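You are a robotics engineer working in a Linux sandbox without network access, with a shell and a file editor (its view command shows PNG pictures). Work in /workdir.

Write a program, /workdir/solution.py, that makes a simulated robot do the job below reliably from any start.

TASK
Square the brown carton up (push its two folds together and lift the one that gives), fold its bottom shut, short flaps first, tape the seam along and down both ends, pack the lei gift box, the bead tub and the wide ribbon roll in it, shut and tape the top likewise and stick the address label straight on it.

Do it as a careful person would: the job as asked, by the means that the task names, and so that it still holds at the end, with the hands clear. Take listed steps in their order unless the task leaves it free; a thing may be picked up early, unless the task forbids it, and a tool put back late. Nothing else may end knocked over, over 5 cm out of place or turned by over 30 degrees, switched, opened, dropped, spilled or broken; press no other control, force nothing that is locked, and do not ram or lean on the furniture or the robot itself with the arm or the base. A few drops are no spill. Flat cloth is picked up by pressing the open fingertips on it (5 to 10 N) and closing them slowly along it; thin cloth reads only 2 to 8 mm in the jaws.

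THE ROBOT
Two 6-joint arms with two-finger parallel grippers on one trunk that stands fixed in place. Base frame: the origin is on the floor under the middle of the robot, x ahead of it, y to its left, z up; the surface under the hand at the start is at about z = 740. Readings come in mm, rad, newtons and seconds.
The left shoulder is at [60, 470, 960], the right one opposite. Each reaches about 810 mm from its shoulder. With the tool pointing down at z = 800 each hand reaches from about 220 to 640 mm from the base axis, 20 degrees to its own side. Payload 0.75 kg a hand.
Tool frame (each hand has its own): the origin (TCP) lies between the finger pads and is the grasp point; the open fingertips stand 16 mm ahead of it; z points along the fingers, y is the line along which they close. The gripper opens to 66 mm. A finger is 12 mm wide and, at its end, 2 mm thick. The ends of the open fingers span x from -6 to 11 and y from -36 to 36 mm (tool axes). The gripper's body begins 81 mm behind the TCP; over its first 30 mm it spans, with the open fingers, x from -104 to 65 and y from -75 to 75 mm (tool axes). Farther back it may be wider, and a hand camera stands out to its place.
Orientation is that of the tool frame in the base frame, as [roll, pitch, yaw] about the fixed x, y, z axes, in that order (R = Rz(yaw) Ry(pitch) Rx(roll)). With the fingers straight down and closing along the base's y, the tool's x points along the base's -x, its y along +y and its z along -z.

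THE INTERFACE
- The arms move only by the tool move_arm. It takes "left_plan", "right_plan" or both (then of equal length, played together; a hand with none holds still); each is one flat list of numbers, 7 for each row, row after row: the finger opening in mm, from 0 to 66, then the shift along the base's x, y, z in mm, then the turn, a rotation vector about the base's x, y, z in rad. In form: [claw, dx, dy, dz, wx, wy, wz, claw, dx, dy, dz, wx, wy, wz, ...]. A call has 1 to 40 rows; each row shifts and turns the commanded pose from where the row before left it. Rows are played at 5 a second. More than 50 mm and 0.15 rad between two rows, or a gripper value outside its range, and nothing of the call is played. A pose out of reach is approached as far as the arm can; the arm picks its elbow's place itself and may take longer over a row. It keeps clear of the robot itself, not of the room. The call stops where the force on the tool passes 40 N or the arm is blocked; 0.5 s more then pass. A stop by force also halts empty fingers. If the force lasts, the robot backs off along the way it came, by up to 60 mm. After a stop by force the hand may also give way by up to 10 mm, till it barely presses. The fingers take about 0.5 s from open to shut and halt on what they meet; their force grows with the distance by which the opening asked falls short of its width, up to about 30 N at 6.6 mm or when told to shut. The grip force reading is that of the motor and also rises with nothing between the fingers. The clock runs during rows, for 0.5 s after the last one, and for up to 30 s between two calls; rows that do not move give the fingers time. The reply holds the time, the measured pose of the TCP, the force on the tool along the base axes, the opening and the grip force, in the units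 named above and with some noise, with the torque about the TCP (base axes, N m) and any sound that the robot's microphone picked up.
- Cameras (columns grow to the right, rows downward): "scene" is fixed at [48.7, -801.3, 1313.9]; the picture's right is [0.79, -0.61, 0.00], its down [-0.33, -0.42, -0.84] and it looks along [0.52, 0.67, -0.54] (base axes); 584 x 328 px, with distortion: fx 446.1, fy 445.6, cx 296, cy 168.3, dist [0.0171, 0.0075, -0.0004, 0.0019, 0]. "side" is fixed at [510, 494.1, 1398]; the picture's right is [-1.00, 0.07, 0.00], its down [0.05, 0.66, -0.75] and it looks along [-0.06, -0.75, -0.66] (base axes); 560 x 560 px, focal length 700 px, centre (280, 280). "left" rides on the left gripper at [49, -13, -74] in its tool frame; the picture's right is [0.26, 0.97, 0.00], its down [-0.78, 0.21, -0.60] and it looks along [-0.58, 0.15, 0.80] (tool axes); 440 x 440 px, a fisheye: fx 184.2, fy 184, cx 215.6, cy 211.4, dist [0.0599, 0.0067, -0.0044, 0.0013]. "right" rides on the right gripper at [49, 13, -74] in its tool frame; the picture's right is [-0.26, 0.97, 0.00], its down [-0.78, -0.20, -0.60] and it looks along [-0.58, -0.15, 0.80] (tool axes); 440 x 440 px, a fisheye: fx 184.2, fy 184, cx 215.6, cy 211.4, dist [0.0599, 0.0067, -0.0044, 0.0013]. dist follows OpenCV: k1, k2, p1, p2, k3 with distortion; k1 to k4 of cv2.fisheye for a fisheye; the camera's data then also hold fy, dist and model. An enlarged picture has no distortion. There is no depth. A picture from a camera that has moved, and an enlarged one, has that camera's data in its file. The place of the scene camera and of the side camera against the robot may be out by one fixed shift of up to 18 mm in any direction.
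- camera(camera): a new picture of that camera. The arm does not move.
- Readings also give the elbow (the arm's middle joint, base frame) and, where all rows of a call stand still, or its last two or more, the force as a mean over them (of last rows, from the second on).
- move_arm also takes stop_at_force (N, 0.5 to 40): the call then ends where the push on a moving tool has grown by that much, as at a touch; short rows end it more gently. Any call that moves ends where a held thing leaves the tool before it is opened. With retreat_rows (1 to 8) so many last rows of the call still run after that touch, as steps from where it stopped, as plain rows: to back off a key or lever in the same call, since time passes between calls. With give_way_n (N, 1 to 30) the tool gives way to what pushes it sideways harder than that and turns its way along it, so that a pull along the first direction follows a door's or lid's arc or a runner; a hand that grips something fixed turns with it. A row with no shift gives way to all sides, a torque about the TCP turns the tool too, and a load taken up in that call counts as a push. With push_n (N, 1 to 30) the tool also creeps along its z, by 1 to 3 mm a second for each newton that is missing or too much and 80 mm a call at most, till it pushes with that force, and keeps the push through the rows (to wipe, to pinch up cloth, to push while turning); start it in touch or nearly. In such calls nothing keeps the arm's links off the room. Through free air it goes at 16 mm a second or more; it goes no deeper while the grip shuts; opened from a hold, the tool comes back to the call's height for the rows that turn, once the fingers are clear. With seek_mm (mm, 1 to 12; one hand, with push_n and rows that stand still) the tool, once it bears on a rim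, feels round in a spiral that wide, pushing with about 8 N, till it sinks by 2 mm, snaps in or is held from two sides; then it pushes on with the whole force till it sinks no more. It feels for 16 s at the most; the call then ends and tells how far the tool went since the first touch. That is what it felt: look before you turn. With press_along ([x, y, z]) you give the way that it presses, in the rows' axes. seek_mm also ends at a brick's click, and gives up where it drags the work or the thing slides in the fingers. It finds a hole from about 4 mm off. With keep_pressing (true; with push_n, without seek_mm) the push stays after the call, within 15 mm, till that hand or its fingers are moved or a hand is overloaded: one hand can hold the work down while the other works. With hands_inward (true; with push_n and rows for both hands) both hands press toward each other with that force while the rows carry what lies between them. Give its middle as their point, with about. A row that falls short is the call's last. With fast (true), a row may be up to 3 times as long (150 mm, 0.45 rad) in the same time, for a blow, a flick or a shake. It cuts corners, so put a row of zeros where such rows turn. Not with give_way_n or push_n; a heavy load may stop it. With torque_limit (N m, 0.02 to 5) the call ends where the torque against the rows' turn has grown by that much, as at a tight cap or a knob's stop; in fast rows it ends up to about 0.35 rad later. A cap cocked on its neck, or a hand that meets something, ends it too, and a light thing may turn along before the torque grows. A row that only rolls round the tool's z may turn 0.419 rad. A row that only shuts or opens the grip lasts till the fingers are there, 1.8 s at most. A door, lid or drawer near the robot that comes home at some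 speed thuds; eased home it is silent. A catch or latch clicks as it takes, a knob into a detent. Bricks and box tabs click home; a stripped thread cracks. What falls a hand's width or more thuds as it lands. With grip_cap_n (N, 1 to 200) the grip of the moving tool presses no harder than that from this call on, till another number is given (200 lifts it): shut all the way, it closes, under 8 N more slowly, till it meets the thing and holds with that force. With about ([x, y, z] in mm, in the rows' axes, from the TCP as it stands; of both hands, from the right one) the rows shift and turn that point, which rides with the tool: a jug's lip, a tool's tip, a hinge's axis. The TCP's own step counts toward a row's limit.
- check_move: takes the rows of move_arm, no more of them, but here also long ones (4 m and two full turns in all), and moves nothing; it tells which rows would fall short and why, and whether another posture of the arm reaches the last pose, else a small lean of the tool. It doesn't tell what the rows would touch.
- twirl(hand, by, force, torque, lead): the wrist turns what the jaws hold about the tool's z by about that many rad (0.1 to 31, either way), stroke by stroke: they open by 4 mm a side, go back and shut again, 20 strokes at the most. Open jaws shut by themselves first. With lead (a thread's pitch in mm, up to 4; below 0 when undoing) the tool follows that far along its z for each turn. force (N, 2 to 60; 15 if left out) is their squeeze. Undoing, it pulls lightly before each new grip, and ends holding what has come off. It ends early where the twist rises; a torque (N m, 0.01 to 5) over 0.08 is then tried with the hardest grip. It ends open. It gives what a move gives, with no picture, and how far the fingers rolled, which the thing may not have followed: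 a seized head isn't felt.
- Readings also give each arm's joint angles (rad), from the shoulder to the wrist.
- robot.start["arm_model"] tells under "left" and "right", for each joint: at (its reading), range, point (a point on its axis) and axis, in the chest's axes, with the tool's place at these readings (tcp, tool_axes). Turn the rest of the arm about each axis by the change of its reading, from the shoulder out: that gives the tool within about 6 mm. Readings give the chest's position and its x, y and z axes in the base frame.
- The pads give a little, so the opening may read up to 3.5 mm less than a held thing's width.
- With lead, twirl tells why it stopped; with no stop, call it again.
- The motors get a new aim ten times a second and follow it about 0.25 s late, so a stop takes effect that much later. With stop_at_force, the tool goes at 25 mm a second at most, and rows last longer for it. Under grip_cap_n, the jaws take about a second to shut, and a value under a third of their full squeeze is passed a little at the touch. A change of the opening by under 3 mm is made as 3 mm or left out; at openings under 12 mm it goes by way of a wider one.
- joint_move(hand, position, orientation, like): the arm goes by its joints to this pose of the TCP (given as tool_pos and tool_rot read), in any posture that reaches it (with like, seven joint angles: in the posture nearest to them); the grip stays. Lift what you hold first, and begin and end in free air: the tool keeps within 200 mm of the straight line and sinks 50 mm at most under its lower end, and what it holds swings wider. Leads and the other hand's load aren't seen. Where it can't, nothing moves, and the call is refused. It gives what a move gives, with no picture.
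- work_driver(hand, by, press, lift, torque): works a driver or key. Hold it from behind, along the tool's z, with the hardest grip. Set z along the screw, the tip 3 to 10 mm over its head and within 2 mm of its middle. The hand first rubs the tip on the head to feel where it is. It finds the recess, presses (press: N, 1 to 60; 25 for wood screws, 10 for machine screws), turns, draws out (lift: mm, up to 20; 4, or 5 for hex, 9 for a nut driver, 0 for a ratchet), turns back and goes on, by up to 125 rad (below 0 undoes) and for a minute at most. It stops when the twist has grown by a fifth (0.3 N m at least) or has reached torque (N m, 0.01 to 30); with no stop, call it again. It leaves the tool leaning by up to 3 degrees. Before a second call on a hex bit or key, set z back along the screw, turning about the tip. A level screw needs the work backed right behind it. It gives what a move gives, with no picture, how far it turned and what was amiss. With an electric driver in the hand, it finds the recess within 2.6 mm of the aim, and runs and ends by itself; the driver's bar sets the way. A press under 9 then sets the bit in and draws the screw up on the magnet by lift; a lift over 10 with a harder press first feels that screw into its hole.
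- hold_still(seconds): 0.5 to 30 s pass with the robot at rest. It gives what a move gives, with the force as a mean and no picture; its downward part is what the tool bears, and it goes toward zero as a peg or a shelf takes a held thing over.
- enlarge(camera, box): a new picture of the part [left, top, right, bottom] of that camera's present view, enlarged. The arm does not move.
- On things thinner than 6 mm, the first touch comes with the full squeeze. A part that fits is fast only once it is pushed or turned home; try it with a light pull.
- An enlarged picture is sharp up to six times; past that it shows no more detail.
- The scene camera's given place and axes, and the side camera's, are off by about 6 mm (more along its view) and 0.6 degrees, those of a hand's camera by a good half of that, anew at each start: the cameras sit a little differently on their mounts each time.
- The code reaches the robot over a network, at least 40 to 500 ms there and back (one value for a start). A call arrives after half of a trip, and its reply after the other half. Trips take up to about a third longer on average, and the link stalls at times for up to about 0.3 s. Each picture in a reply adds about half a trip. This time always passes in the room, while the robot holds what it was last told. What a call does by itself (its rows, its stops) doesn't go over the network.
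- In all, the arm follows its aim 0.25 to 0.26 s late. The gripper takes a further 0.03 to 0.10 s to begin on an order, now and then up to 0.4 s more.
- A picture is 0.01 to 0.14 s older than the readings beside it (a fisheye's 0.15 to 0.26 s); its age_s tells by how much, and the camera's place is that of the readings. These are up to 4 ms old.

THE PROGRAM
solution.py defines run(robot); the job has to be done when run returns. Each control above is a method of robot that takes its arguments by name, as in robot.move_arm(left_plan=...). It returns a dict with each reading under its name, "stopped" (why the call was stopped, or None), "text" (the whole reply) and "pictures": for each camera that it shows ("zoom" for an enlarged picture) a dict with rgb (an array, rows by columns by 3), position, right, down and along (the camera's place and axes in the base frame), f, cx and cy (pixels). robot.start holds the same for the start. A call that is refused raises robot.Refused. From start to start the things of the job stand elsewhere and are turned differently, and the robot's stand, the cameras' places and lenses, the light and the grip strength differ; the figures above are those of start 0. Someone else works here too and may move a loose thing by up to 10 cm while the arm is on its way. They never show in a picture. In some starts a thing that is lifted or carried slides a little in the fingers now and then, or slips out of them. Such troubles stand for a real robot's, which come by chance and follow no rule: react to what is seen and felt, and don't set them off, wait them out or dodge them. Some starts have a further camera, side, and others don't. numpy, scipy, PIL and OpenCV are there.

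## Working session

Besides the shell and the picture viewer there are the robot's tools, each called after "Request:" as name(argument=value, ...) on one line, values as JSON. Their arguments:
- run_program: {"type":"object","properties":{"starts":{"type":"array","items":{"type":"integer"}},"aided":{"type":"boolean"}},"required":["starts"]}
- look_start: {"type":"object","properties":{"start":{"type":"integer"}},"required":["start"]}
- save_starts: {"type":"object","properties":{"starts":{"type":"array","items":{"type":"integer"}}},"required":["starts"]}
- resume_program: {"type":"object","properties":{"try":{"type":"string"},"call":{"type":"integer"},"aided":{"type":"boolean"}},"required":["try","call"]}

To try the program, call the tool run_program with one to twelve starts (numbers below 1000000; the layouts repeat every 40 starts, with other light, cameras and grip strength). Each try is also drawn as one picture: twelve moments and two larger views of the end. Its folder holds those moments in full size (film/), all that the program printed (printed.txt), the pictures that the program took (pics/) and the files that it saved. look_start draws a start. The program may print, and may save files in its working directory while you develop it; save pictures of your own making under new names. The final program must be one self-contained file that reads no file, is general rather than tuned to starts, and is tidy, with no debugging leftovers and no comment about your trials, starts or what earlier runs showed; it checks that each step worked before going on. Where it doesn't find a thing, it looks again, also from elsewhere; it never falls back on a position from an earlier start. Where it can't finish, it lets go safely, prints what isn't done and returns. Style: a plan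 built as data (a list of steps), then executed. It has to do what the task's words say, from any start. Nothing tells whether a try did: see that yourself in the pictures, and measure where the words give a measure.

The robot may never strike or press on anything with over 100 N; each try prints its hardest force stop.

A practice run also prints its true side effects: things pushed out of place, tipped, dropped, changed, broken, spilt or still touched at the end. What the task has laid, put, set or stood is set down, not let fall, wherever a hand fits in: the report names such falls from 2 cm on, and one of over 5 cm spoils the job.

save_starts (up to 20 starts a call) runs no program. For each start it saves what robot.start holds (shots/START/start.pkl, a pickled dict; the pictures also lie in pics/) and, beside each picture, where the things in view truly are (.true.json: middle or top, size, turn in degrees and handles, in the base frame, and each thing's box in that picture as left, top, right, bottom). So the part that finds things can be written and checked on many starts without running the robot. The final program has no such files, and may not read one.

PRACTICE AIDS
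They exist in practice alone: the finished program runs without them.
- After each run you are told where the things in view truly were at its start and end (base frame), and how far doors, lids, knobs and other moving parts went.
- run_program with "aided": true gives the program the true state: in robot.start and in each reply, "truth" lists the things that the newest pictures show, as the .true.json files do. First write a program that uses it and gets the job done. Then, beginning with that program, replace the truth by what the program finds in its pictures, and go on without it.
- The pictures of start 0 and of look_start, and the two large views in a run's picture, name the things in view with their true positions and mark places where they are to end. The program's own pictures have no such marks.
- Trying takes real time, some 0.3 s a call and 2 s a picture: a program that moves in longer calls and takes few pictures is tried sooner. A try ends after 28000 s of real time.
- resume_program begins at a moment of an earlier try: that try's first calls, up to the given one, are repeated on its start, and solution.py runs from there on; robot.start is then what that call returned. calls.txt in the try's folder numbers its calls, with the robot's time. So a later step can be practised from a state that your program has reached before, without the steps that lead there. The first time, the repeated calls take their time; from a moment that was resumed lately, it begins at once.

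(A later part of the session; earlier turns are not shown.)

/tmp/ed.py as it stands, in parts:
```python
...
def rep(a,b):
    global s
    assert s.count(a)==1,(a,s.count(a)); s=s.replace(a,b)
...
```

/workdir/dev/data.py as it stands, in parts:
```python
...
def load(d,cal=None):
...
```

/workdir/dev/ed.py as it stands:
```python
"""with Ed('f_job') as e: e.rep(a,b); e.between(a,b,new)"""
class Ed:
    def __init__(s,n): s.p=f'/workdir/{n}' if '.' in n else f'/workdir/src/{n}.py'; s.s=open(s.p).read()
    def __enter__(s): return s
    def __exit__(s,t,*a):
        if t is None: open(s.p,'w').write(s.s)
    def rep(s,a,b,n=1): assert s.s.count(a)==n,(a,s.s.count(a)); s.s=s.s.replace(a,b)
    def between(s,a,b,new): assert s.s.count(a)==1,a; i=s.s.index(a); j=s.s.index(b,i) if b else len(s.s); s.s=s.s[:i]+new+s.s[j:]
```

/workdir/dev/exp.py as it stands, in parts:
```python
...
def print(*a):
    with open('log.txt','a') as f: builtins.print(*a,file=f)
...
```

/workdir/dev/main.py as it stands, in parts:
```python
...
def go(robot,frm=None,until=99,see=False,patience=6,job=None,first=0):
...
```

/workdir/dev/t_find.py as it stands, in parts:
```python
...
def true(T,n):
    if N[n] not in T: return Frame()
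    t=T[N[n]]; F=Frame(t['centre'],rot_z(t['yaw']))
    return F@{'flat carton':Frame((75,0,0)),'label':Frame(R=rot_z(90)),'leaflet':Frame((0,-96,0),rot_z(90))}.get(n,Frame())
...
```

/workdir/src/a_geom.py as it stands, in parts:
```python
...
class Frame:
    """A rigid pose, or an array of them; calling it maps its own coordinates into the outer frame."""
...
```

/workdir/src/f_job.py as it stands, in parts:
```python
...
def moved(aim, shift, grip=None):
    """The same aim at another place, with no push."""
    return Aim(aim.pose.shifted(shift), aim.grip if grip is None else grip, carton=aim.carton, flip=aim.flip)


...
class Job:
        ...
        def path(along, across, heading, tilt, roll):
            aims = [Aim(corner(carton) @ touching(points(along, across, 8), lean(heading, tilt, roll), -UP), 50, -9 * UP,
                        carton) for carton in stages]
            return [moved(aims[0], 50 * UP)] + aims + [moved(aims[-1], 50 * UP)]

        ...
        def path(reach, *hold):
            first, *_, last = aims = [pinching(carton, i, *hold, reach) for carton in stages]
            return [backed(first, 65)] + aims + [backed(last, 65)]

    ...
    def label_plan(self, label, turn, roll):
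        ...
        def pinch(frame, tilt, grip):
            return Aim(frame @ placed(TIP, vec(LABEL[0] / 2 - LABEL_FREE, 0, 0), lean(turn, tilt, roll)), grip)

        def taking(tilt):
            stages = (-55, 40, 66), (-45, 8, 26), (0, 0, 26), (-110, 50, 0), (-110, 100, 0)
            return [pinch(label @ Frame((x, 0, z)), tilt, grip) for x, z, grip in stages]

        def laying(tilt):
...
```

```bash
cd /workdir; cat src/d_sight.py src/e_eyes.py
```

```text
from c_room import *
import cv2

# ---------------------------------------------------------------- the hand cameras


class View:
    """A hand camera's picture, with the posture that it was taken in."""

    def __init__(self, picture, arm):
        self.rgb, self.hand, self.joints = picture["rgb"], arm.hand, arm.joints
        self.focal, self.centre = vec(picture["f"], picture["fy"]), vec(picture["cx"], picture["cy"])
        self.lens = np.r_[picture["dist"][::-1], 1]
        axes = Rotation.from_matrix(np.column_stack([picture[name] for name in ("right", "down", "along")]))
        self.mount = chain(arm.hand, arm.joints)[0].inverse() @ Frame(picture["position"], axes.as_matrix())
        self.place(arm)

    def place(self, arm):
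        self.pose = chain(arm.hand, self.joints + arm.offset)[0] @ self.mount @ arm.camera_error

    def pixels(self, at):
        own = (at - self.pose.p) @ self.pose.R
        off = length(own[..., :2]) + 1e-9
        angle = np.minimum(np.arctan2(off, own[..., 2]), 2)
        return self.centre + self.focal * own[..., :2] * (angle * np.polyval(self.lens, angle ** 2) / off)[..., None]

    def rays(self, pixels):
        """The directions of pixels, in the camera's axes."""
        flat = (pixels - self.centre) / self.focal
        angle = off = length(flat)[..., None] + 1e-9
        for _ in range(10):
            angle = off / np.polyval(self.lens, angle ** 2)
        return np.concatenate([flat * np.sin(angle) / off, np.cos(angle)], -1)

    def sample(self, image, at):
        return cv2.remap(image, np.float32(self.pixels(at)), None, cv2.INTER_LINEAR)


def past_the_hand(views, hand):
    """The pixels of a camera that its own open hand does not hide."""
    brightest = np.percentile([view.rgb[..., 1] for view in views if view.hand == hand], 85, axis=0)
    return cv2.erode(np.uint8(brightest > 0.55 * np.percentile(brightest, 90)), np.ones((9, 9)))


def matched_rays(views):
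    """For every detail that two views share: the views' numbers, and its direction in each."""
    sift, features, matches = cv2.SIFT_create(700, contrastThreshold=0.015, enable_precise_upscale=True), [], []
    clear = {hand: past_the_hand(views, hand) for hand in HANDS}
    for i, view in enumerate(views):
        keys, looks = sift.detectAndCompute(cv2.cvtColor(view.rgb, cv2.COLOR_RGB2GRAY), clear[view.hand])
        if len(keys) < 8:
            continue
        rays, looks = view.rays(np.array([key.pt for key in keys])), np.sqrt(looks / looks.sum(1, keepdims=True))
        for j, other_rays, other_looks in features:
            unlike = 1 - looks @ other_looks.T
            nearest, (first, second) = unlike.argmin(1), np.partition(unlike, 1)[:, :2].T
            sure = (first < 0.64 * second) & (unlike.argmin(0)[nearest] == np.arange(len(nearest)))
            if sure.sum() >= 8:
                matches.append((np.full(sure.sum(), i), np.full(sure.sum(), j), rays[sure], other_rays[nearest[sure]]))
        features.append((i, rays, looks))
    if len(matches) < len(views):
        raise Trouble("the cameras show too few details")
    return [np.concatenate(column) for column in zip(*matches)]


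def calibrate(arms, views):
    """Find the joints' offsets and the cameras' seats with which the rays to shared details meet."""
    first, second, first_rays, second_rays = matched_rays(views)
    likely = np.r_[np.full(6, 0.05), 3, 3, 7, np.full(3, 0.006)]
    numbers = {hand: [i for i, view in enumerate(views) if view.hand == hand] for hand in HANDS}
    joints, mounts = np.array([view.joints for view in views]), [view.mount for view in views]

    def misses(guess):
        cameras = Frame([mount.p for mount in mounts], [mount.R for mount in mounts])
        for (hand, own), errors in zip(numbers.items(), guess.reshape(2, -1) * likely):
            arms[hand].offset, arms[hand].camera_error = errors[:6], Frame(errors[6:9], rot(errors[9:]))
            true = (chain(hand, joints[own] + errors[:6])[0] @ Frame(cameras.p[own], cameras.R[own])
                    @ arms[hand].camera_error)
            cameras.p[own], cameras.R[own] = true.p, true.R
        a, b = Frame(R=cameras.R[first]).way(first_rays), Frame(R=cameras.R[second]).way(second_rays)
        between = unit(cameras.p[second] - cameras.p[first] + 1e-6)
        planes = np.cross(between, a), np.cross(between, b)
        return (planes[0] * b).sum(1) / (length(np.hstack(planes)) + 1e-6)

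    guess, pair = np.zeros(24), first * len(views) + second
    for scale in np.r_[np.geomspace(0.05, 0.002, 14), 0.002, 0.002]:
        miss = misses(guess)
        slopes = np.array([(misses(guess + 0.01 * step) - miss) / 0.01 for step in np.eye(24)])
        weight = 1 / (1 + (miss / scale) ** 2) ** 2
        weight *= (np.bincount(pair, weight) / np.maximum(np.bincount(pair), 12))[pair] / scale ** 2
        guess -= np.linalg.solve((slopes * weight) @ slopes.T + np.eye(24), slopes @ (weight * miss) + guess)
    return np.sum(np.abs(misses(guess)) < 0.002)
from d_sight import *

# ---------------------------------------------------------------- finding things

LABEL = (114, 76)
# Hue (degrees) and depth of the colours, against the table's.
TINTS = {"brown": (-45, 0.12), "red": (-3, 0.24), "pink": (29, 0.12), "purple": (65, 0.16), "blue": (120, 0.08)}
FACES = np.array([[0, 1, 3, 2], [4, 5, 7, 6], [0, 1, 5, 4], [2, 3, 7, 6], [0, 2, 6, 4], [1, 3, 7, 5]])
CELL = 4
TABLE_MAP = points(np.arange(140, 820, CELL)[:, None], np.arange(-900, 500, CELL), TABLE_Z)


def solid(size, middle=(0, 0, 0), round=False):
    return Block(Frame(middle), size, round)


def posed(pose, blocks):
    return [replace(block, pose=pose @ block.pose) for block in blocks]


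@dataclass
class Shape:
    """A thing's colour, its middle's height over the table, the turns to try, and how well it has to fit."""
    colour: str
    height: float
    yaws: tuple
    good: float
    parts: list          # what has the colour
    blanks: list = ()    # what lies on or beside that without it
    bulk: list = ()      # what else the arms have to keep clear of

    def at(self, pose):
        return posed(pose, self.parts), posed(pose, self.blanks)


SHAPES = {
    "carton": Shape("brown", 6, range(-180, 0, 10), 0.86, [solid((372, 251, 8))]),
    "gift box": Shape("purple", 23, range(-180, 0, 10), 0.55, [solid((125, 52, 38))]),
    "bead tub": Shape("blue", 27, [0], 0.45, [solid((48, 48, 46), round=True)], [solid((39, 39, 1), 23 * UP, True)]),
    "ribbon roll": Shape("pink", 24, [0], 0.4, [solid((52, 52, 40), round=True)], [solid((52, 52, 1), 20 * UP, True)]),
    "label": Shape("dark", 75, range(0, 360, 10), 0.55, [solid((118, 120, 75), (26, 0, -37))], [solid((*LABEL, 1))],
                   [solid((*LABEL, 1))]),
    "gun": Shape("red", 29, range(0, 360, 10), 0.7,
                 [solid((128, 19, 30), (-88.5, -17, 0)), solid((73, 73, 1), (35.5, 8.5, 26), True)], [],
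                 [solid((108, 108, 56), GUN_ROLL, True), solid((64, 44, 56), ROLLER - (20, -10, 0))]),
    "table": Shape("table", 0, np.arange(-8, 8.5, 0.5), 0, [solid((16, 900, 0), (8, 0, 0))],
                   [solid((16, 900, 0), (-8, 0, 0))], [solid((800, 2000, 40), (400, 0, -20))]),
    "leaflet": Shape("paper", 0, range(-24, 25, 2), 0, [solid((24, 420, 0), (12, 0, 0))],
                     [solid((24, 420, 0), (-12, 0, 0))], [Block(Frame((70, 0, 130), rot_y(27)), (8, 440, 300))])}


def outlines(block):
    """A block's faces as rows of points, close enough together to follow the lens."""
    if block.round:
        rims = [block.pose((rot_z(np.arange(0, 360, 18))[..., 0] + z * UP) * block.size / 2) for z in (-1, 1)]
        return rims + list(np.stack(rims + [np.roll(rim, 1, 0) for rim in rims[::-1]], 1))
    corners = block.corners()[FACES]
    return np.linspace(corners, np.roll(corners, -1, 1), 6, endpoint=False, axis=2).reshape(6, -1, 3)


def silhouettes(views, parts, blanks=()):
    faces = [(face, paint) for paint, blocks in ((1, parts), (0, blanks)) for b in blocks for face in outlines(b)]
    corners, ends = np.concatenate([face for face, _ in faces]), np.cumsum([len(face) for face, _ in faces])
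    for view in views:
        mask, pixels = np.zeros(view.rgb.shape[:2], np.uint8), np.int32(view.pixels(corners) * 16)
        for (face, paint), end in zip(faces, ends):
            cv2.fillPoly(mask, [pixels[end - len(face):end]], paint, shift=4)
        yield mask


def climb(score, steps):
    """The values near zero with the best score, found by ever shorter steps."""
    best = np.zeros(len(steps))
    top, random = score(best), np.random.default_rng(0)
    for scale in (8, 4, 4, 2, 2, 1, 1, 0.5):
        ways = np.vstack([np.eye(len(steps)), unit(random.normal(size=(5, len(steps))))]) * steps * scale
        for step in np.stack([ways, -ways], 1).reshape(-1, len(steps)):
            while step.any() and (tried := score(best + step)) > top:
                best, top = best + step, tried
    return best


class Eyes:
    """Finds the things by laying their shapes over the hand cameras' pictures, and enters them in the room."""

    seen_from = None, None   # where the hands were when the carton was last seen

    def __init__(self, arms, room):
        self.arms, self.room = arms, room
        self.white, self.clear, self.poses = {}, {}, {}

    # ------------------------------------------------------------ pictures

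    def snap(self, *hands):
        self.arms.rest(0.5)
        return [View(self.arms.robot.camera(camera=hand)["pictures"][hand], self.arms[hand]) for hand in hands]

    def look_at(self, at, distance, hands=HANDS, attempt=0):
        """Pictures of a place from above; each attempt takes them from another side."""
        def path(heading, tilt, roll, far):
            return [Aim(placed(points(49 - 0.2 * far, 0, far - 74), at, lean(heading, tilt, roll)), 66)]

        aims = {}
        for hand in hands:
            swing, tilt, roll, far = grid(range(-45, 46, 15), range(0, 51, 10), (-30, 0, 30), (0.9, 1, 1.15))
            cost = abs(swing - (0, 30, -30)[attempt % 3]) / 100 + abs(tilt - 30) / 60 + abs(roll) / 150 + abs(far - 1)
            options = np.array([bearing(at - SHOULDER[hand]) + swing, tilt, roll, far * distance])
            aims[hand] = self.room.choose(hand, path, options, cost, list(aims.values()))[0]
        self.room.travel(**aims)
        return self.snap(*hands)

    def look_round(self, seed):
        """Pictures from many postures, all high above the table's near half."""
        room, views, random = self.room, [], np.random.default_rng(seed)
        room.things["unseen"] = [solid((820, 2000, 80), (600, 0, 780)), solid((400, 2000, 280), (790, 0, 870))]
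        for flip in [1] * 7 + [-1] * 6 + [1] * 7:
            aims = {}
            with suppress(Trouble):
                for hand, side in zip(HANDS, (1, -1)):
                    options = random.uniform((280, 30, 870, -180, 0, -180), (520, 420, 1060, 180, 70, 180), (200, 6)).T
                    aims[hand] = room.choose(
                        hand, lambda x, y, z, *way: [Aim(Frame(points(x, side * y - 110, z), lean(*way)), 66)],
                        options, np.arange(200) / 1e4, list(aims.values()) or None, flips=[flip])[0]
                room.travel(**aims)
                views += self.snap(*HANDS)
        del room.things["unseen"]
        return views

    # ------------------------------------------------------------ colours and shapes

    def balance(self, views):
        """Learn how each camera shows the table, and what its hand hides."""
        table = points(*grid(range(320, 600, 15), range(-600, 300, 15)), TABLE_Z)[None]
        for hand in HANDS:
            seen = np.concatenate([view.sample(view.rgb, table)[0] for view in views if view.hand == hand])
            low, high = seen.min(1), seen.max(1)
            self.white[hand] = np.median(seen[(low > 100) & (high < 250) & (low > 0.75 * high)], 0)
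            self.clear[hand] = past_the_hand(views, hand)

    def tint(self, view):
        """Each pixel's colour as a complex number, which is zero for the table's, and its brightness."""
        red, green, blue = rgb = np.moveaxis(np.float32(view.rgb / self.white[view.hand]), -1, 0)
        return ((red - green) + 1j * (blue - green)) / (rgb.sum(0) + 0.05), rgb.max(0)

    def likeness(self, view, colour):
        """For each pixel: up to 1 where it shows a colour, down to -1 where not, 0 where that is unknown."""
        tint, light = self.tint(view)
        rosy, pale = np.clip(20 * (tint.real + tint.imag), -1, 1), (abs(tint) < 0.08) & (light > 0.5)
        if colour == "dark":
            like = ((0.72 - light) * 4 - 15 * np.maximum(abs(tint) - 0.06, 0)) * self.clear[view.hand]
        elif colour == "table":
            like = (light - 1 - 0.75 * rosy) * pale
        elif colour == "paper":
            like = np.where(view.rgb.min(-1) > 245, 0.4, rosy * pale)
        elif colour == "white":
            like = -self.likeness(view, "brown") * self.clear[view.hand]
        elif colour == "any":
            like = (abs(tint) / 0.05 - 1) * (light > 0.5)
        else:
            hue, depth = TINTS[colour]
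            tint = tint * np.exp(-1j * np.radians(hue)) / depth
            like = 2 * (tint.real - 2.5 * np.maximum(abs(tint.imag) - 0.12 * abs(tint), 0)) - 1
            like *= (light > 0.15) & ((light > 0.5) | (like > 0))
        return np.float32(np.clip(like, -1, 1))

    def mapped(self, views, colour, height):
        """How much each place on the table shows a colour."""
        seen = np.array([view.sample(self.likeness(view, colour), TABLE_MAP + height * UP) for view in views])
        return seen.clip(-(colour not in TINTS)).sum(0) / ((seen != 0).sum(0) + len(views) / 10)

    def search(self, views, name, near=0, within=np.inf):
        """The pose in which a shape best covers its colour on a map of the table."""
        shape, found = SHAPES[name], []
        seen = self.mapped(views, shape.colour, shape.height)
        reach = max(length(block.corners()).max() for block in shape.parts) // CELL * CELL
        cells = points(*np.meshgrid(*[np.arange(-reach, reach + 1, CELL)] * 2, indexing="ij"), 0)
        for yaw in shape.yaws:
            stencil = np.zeros(cells.shape[:2])
            for weight, blocks in zip((1, -1), shape.at(Frame(R=rot_z(yaw)))):
                for block in blocks:
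                    outside = block.distance(cells + (weight > 0) * block.pose.p * UP)
                    stencil += (weight - stencil) * np.clip(1 - outside / CELL, 0, 1)
            match = cv2.filter2D(seen, -1, stencil / abs(stencil).sum(), borderType=cv2.BORDER_CONSTANT)
            match -= length(TABLE_MAP - near) > within
            found.append((match.max(), TABLE_MAP.reshape(-1, 3)[match.argmax()], yaw))
        _, at, yaw = max(found, key=lambda entry: entry[0])
        return Frame(at + shape.height * UP, rot_z(yaw))

    def fit(self, views, colour, model, steps, doubt=np.inf):
        """The values with which model(*values) best covers a colour, and how well it does so (0 to 1)."""
        likes = [self.likeness(view, colour) for view in views]

        def score(values):
            masks = silhouettes(views, *model(*values))
            cover = sum(cv2.mean(like, mask)[0] * cv2.countNonZero(mask) for like, mask in zip(likes, masks))
            return cover - 20 * np.sum((values / doubt) ** 2)

        values, right, wrong = climb(score, steps), 0, 30
        for like, mask in zip(likes, silhouettes(views, *model(*values))):
            beside = cv2.dilate(mask, np.ones((15, 15))) > mask
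            right += np.sum(like[mask > 0] > 0)
            wrong += np.sum(like[mask > 0] < 0) + np.sum(like[beside] > 0)
        note("fit", views, model(*values), right / (right + wrong))
        return values, right / (right + wrong)

    # ------------------------------------------------------------ the things

    def put(self, name, pose):
        self.poses[name] = pose
        self.room.things[name] = posed(pose, [*SHAPES[name].parts, *SHAPES[name].bulk])

    def locate(self, views, name, guess):
        """Enter a thing where it is seen near a guess; tells whether it is."""
        shape = SHAPES[name]
        pose = lambda x, y, yaw: guess @ Frame((x, y, 0), rot_z(yaw))
        values, quality = self.fit(views, shape.colour, lambda *v: shape.at(pose(*v)), (1, 1, (len(shape.yaws) > 1) / 2))
        note("locate", name, pose(*values), quality)
        if quality > shape.good:
            self.put(name, pose(*values))
        return quality > shape.good

    def survey(self):
        views = []
        for attempt in range(3):
            views += self.look_round(attempt)
            calibrate(self.arms, views)
            for arm in self.arms.arm.values():
                arm.rebase()
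            if self.find_all(views):
                return
        raise Trouble("not all the things are to be seen")

    def find_all(self, views):
        for view in views:
            view.place(self.arms[view.hand])
        self.balance(views)
        for name in ("carton", "gun", "label", "gift box", "bead tub", "ribbon roll"):
            guess = self.search(views, name)
            apart = lambda view: length(view.pose.p - guess.p) + 2 * length(view.pixels(guess.p) - view.centre * (1, 0.6))
            if not self.locate(sorted(views, key=apart)[:6], name, guess):
                return False
        flat, gift, things = self.poses["carton"], self.poses["gift box"], self.room.things
        self.room.carton = Carton(flat, 2).set_down(flat @ Frame(R=rot_x(90)))
        self.put("table", self.search(views, "table", flat.p - (180, 0, 0), 130))
        self.put("leaflet", self.search(views, "leaflet", flat.p + (250, 0, 0), 170))
        toward_tub = np.sign(gift.inverse()(self.poses["bead tub"].p)[1])
        things["tray"] = posed(gift, [solid((196, 166, 12), (0, 40 * toward_tub, -17))])
        known = np.min([block.distance(TABLE_MAP) for block in self.room.blocks(without=("table",))], 0) < 70
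        others = (self.mapped(views, "any", 10) > 0.5) & ~known & (self.poses["table"].inverse()(TABLE_MAP)[..., 0] > 20)
        things["others"] = [solid((rows * CELL, columns * CELL, 100), TABLE_MAP[top + rows // 2, left + columns // 2])
                            for left, top, columns, rows, area in cv2.connectedComponentsWithStats(np.uint8(others))[2][1:]
                            if area > 60]
        return True

    def confirm(self, name, hand):
        """A thing's pose, seen from close by. If it is not about where it was, it is sought and the step begun anew."""
        old = self.poses[name]
        if self.locate(self.snap(hand), name, old) and length(self.poses[name].p - old.p) < 30:
            return self.poses[name]
        self.seek(name, hand)
        raise Trouble(f"the {name} was not where it had been")

    def seek(self, name, hand):
        old, views = self.poses[name], []
        for attempt in range(4):
            views += self.look_at(old.p, 260 + 30 * attempt, [hand], attempt)
            guess = self.search(views, name, old.p, 150 + 80 * attempt)
            if attempt and self.locate(views, name, guess.shifted((old.p - guess.p) * UP)):
                return
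        raise Trouble(f"the {name} is not to be seen")

    def see_carton(self, views, old):
        """The carton as some pictures show it, and how well it fits them."""
        lying = abs(old.pose.R[2, 2]) < 0.5

        def carton(x, y, yaw, angle, *flaps):
            new = replace(old, pose=Frame(old.pose.p + (x, y, 0), rot_z(yaw) @ old.pose.R),
                          upper=tuple(np.add(old.upper, flaps)))
            return new.opened(max(old.angle + angle, 2)) if lying else replace(new, angle=old.angle + angle)

        steps = [2, 2, 1, SHUT not in (old.upper, old.lower)] + [2 * (old.upper != SHUT and not lying)] * 4
        values, quality = self.fit(views, "brown", lambda *v: [carton(*v).blocks()], steps, [60] * 4 + [20] * 4)
        note("carton", carton(*values), quality)
        return carton(*values), quality

    def place_carton(self, views):
        """Enter the carton as it is seen; where it is not as it was left, it is tried turned on the brownest place."""
        old = self.room.carton
        fits = [self.see_carton(views, old)]
        if fits[0][1] < 0.94:
            brown = cv2.blur(self.mapped(views, "brown", old.pose.p[2] - TABLE_Z), (50, 50))
            at = (*TABLE_MAP.reshape(-1, 3)[brown.argmax(), :2], old.pose.p[2])
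            fits += [self.see_carton(views, replace(old, pose=Frame(at, rot_z(turn) @ old.pose.R))) for turn in (-55, 0, 55)]
        carton, quality = max(fits, key=lambda fit: fit[1])
        if quality > SHAPES["carton"].good:
            self.room.carton, self.seen_from = carton, [self.arms[hand].aim for hand in HANDS]
        return quality > SHAPES["carton"].good

    def find_carton(self):
        """Look at the carton, unless the hands have not moved since the last look."""
        views = []
        for attempt in range(3):
            if all(aim is self.arms[hand].aim for aim, hand in zip(self.seen_from, HANDS)):
                return
            views += self.look_at(self.room.carton.pose.p, 340, attempt=attempt)
            if self.place_carton(views[-4:]):
                return
        raise Trouble("the carton does not look as it should")

    def sees_tape(self):
        """Whether the seam, and both ends below it, are everywhere redder than the card on either side."""
        box = self.room.carton.pose
        views = self.look_at(box(-50, 0, 0), 320, ["left"]) + self.look_at(box(230, 0, 0), 280, ["right"])
        self.place_carton(views)
        box, down, across = self.room.carton.pose, vec(12, 26, 40)[:, None], vec(-15, -9, 9, 15, -46, -38, 38, 46)
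        faces = [(box(0, across, TOP)[None] + box.way(np.linspace(-102, 102, 14), 0, 0)[:, None], views),
                 (box(-END, across, TOP - down), views[:1]), (box(END, across, TOP - down), views[1:])]
        redder = []
        for places, some in faces:
            red = np.array([view.sample(cv2.blur(self.tint(view)[0].real, (3, 3)), places) for view in some])
            redder += list(np.max(red[..., :4].mean(-1) - np.median(red[..., 4:], -1), 0))
        note("tape", 1000 * np.array(redder))
        return min(redder) > 0.015

    def sees_label(self, goal):
        """Whether the label lies about straight at a place."""
        label = lambda x, y, yaw: [posed(goal @ Frame((x, y, 0), rot_z(yaw)), [solid((*LABEL, 1))])]
        values, quality = self.fit(self.look_at(goal.p, 240, ["right"]), "white", label, (1, 1, 0.5))
        note("label", values, quality)
        return quality > 0.5

    def gun_in_hand(self, old):
        """How the gun sits in the fingers now."""
        view, = self.snap("right")
        tool = view.pose @ (view.mount @ self.arms["right"].camera_error).inverse()
        pose = lambda *v: old @ placed(GUN_GRIP, GUN_GRIP + v[:3], rot(np.radians(v[3:])))
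        values, quality = self.fit([view], "red", lambda *v: SHAPES["gun"].at(tool @ pose(*v)), np.full(6, 0.4), 3)
        note("gun", pose(*values), quality)
        if quality < SHAPES["gun"].good:
            raise Trouble("the gun is not in the hand")
        return pose(*values)
```

```bash
cd /workdir; cat dry.sh logs.sh tlog.sh
```

```text
#!/bin/bash
python3 dev/dry.py "$@" | sed 's/pin -*0.0 -2.0 5 5.0 3.0; //;s/bend [^;]*; //g;s/roll [^;]*; //g;s/spot bring ([^)]*,0) [^;]*; //g' | if [ -z "$TIGHT" ]; then sed 's/tight [^;]*; //g'; else cat; fi | cut -c1-2500
#!/bin/bash
# logs.sh RUN [grep -v pattern]
for d in runs/$1*; do echo "## $d"; grep -Ev "${2:-^$}" $d/log.txt | sed -E 's/ +/ /g;s/ [BT]\([0?,]*\)//g' | cut -c1-230; done; date
#!/bin/bash
./logs.sh $1 "tight|spot" | sed 's/q0\./q/' | awk '/held/{h=$3; next} {print $0, h; h=""}' | cut -c1-130
```

```bash
cd /workdir; cat > tmp/lab.py <<'E'
import sys,glob,json,pickle; sys.path.insert(0,'src')
from f_job import *
import os
labs=[]
for s in range(40):
    T={}
    for f in glob.glob(f'shots/{s}/**/*.true.json',recursive=True):
        d=json.load(open(f)); d=d if isinstance(d,list) else d.get('things',d)
        for t in d: T[t['name']]=t
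    l=T.get('address label')
    if l: labs.append((s,l['centre'],l['yaw']))
print([(s,[round(x) for x in c[:2]],round(y)) for s,c,y in labs])
E
python3 tmp/lab.py; sed -n 1,60p dev/dry.py | cut -c1-260
```

```text
[(0, [539, 20], -90), (1, [549, 123], -85), (2, [539, 120], -90), (3, [605, 178], -73), (4, [526, 146], -77), (5, [596, 155], -74), (6, [549, 78], -95), (7, [551, 183], -107), (8, [503, 145], -89), (9, [508, 86], -72), (10, [524, 61], -104), (11, [528, 13], -60), (12, [634, 91], -86), (13, [562, -22], -98), (14, [584, 51], -98), (15, [589, 95], -80), (16, [626, 151], -99), (17, [539, 120], -90), (18, [572, 158], -72), (19, [546, 106], -53), (20, [502, 163], -86), (21, [570, 138], -104), (22, [560, 62], -70), (23, [514, 70], -77), (24, [569, 97], -70), (25, [546, 100], -88), (26, [552, 188], -97), (27, [531, 171], -62), (28, [546, 129], -59), (29, [520, 204], -83), (30, [611, 129], -67), (31, [555, 121], -71), (32, [555, 154], -100), (33, [537, 118], -89), (34, [549, 131], -112), (35, [554, 129], -71), (36, [577, 149], -101), (37, [535, 173], -70), (38, [546, 133], -70), (39, [489, 20], -90)]
"""the plan on a kinematic stand-in with surveyed layouts"""
from main import *
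import glob,multiprocessing as mp
class Mock:
    class Refused(Exception): pass
    def __init__(s,r): s.start=s.r=dict(r,stopped=None); s.r.pop('pictures',0)
    def move_arm(s,**k):
        for h,a in G.job.arms.arm.items():
            if h+'_plan' not in k and k.get('hand')!=h: continue
            q=a.q-a.offset; P=chain(h,q)[0]; s.r[h+'_tool_pos']=P.p; s.r[h+'_tool_rot']=Rotation.from_matrix(P.R).as_euler('xyz'); s.r[h+'_joint angles']=np.insert(q*JOINT_SIGNS[h],2,0); s.r[h+'_width']=max(a.aim.grip,a.holds)
        s.r['time']+=0.8+max(len(k.get(h+'_plan',[])) for h in HANDS)/35
        return dict(s.r)
    joint_move=move_arm
    def hold_still(s,seconds): s.r['time']+=seconds; return dict(s.r)
def layout(s):
    f=f'/workdir/tmp/lay{s}.pkl'
    if not os.path.exists(f):
        from data import load
        Vs,arms,T=load(f'/workdir/runs/109_start{s}'); b_arm.HOOK[0]=lambda *a:0; j=Job(Mock(Vs[-1].r))
        for h in HANDS: j.arms[h].offset,j.arms[h].camera_error=arms[h].offset,arms[h].camera_error; j.arms[h].rebase()
        assert j.eyes.find_all(Vs); j.gun_home=j.eyes.poses['gun']; j.arms.robot=None; pickle.dump((j,Vs[-1].r),open(f,'wb')); b_arm.HOOK[0]=hook
    return pickle.load(open(f,'rb'))
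Eyes.snap=lambda s,*h:[]
Eyes.see_carton=lambda s,v,*a,**k:(s.room.carton,1)
Eyes.sees_tape=lambda s:not(s.look_at(s.room.carton.pose(-50,0,0),320,['left'])+s.look_at(s.room.carton.pose(230,0,0),280,['right']))
Eyes.sees_label=lambda s,g:not s.look_at(g.p,240,['right'])
_loc=Eyes.locate; Eyes.locate=lambda s,v,*a:_loc(s,v,*a) if v else True
Eyes.confirm=lambda s,n,h:s.poses[n]
Eyes.gun_in_hand=lambda s,o:o
_sq=Arms.squeeze
def sq(s,h,f=200):
    _sq(s,h,f); L=sys._getframe(1).f_locals; return L['item'].size[1] if 'item' in L else HANDLE_WIDTH
Arms.squeeze=sq
_pin=Job.pin_plan
def pin(s,c):
    p,*r=_pin(s,c); return (lambda a,u,f=0,down=0:p(a,u+3*(down==4),f,down),*r)
Job.pin_plan=pin
_order=Arm.order
def order(s,aim):
    q=s.q; o=_order(s,aim); bad=(s.motors<JOINT_RANGE[:,0])|(s.motors>JOINT_RANGE[:,1])
    if (abs(q-s.q).max()>0.5 or bad.any()) and G.__dict__.get('w')!=G.rb.n and sys._getframe(1).f_code.co_name!='swing': G.w=G.rb.n; log('   BAD',s.hand,I(np.degrees(q)),I(np.degrees(s.q)),[f'{f.name}:{f.lineno}' for f in traceback.extract_stack()[-4:-2]])
    return o
Arm.order=order
def one(s):
    d=f'/tmp/dry{s}'; os.makedirs(d,exist_ok=True); os.chdir(d); open('log.txt','w'); G.job=None; j,r=layout(s); G.rb=None
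    g_plan.print=lambda *a:0
    go(Mock(r),job=j,first=1,until=int(os.environ.get('UNTIL',99)),patience=0)
    return f'#### {s}\n'+''.join(l.split(' ',1)[-1].strip()+'; ' if '==' not in l else '['+l.split()[2]+'] ' for l in open('log.txt'))
if __name__=='__main__':
    for o in mp.Pool(2).imap(one,sys.argv[1:]): print(o)
```

```bash
cd /workdir; PYTHONPATH=dev python3 - <<'E'
from ed import *
with Ed('f_job') as e:
    e.rep("""            stages = (-55, 40, 66), (-45, 8, 26), (0, 0, 26), (-110, 50, 0), (-110, 100, 0)
            return [pinch(label @ Frame((x, 0, z)), tilt, grip) for x, z, grip in stages]
""","""            aims = [pinch(label @ Frame((x, 0, z)), tilt, grip) for x, z, grip in ((-45, 40, 66), (-40, 8, 26), (0, 0, 26))]
            return aims + [moved(aims[-1], (-110, 0, z), 0) for z in (50, 100)]
""")
E
./dry.sh 11 13 39 | sed 's/.*\[15\]/[15]/' | cut -c1-600
cat > solution.py <<'E'
import sys; sys.path.insert(0,'/workdir/dev')
import main
def run(robot): main.go(robot, see=True, until=99, patience=2)
E
```

```text
#### 11
[15] [16] spot stick_label (-25,-90) s3.6 0s; near to left ['stick_label'] {'carton': (12, 13)}; [17] [18] END t1258 04:02; 
#### 13
[15] [16] spot stick_label (-20,-90) s1.2 0s; [17] [18] END t1372 04:02; 
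#### 39
[15] [16] spot stick_label (5,-90) s1.9 0s; [17] [18] END t1358 04:03; 
```

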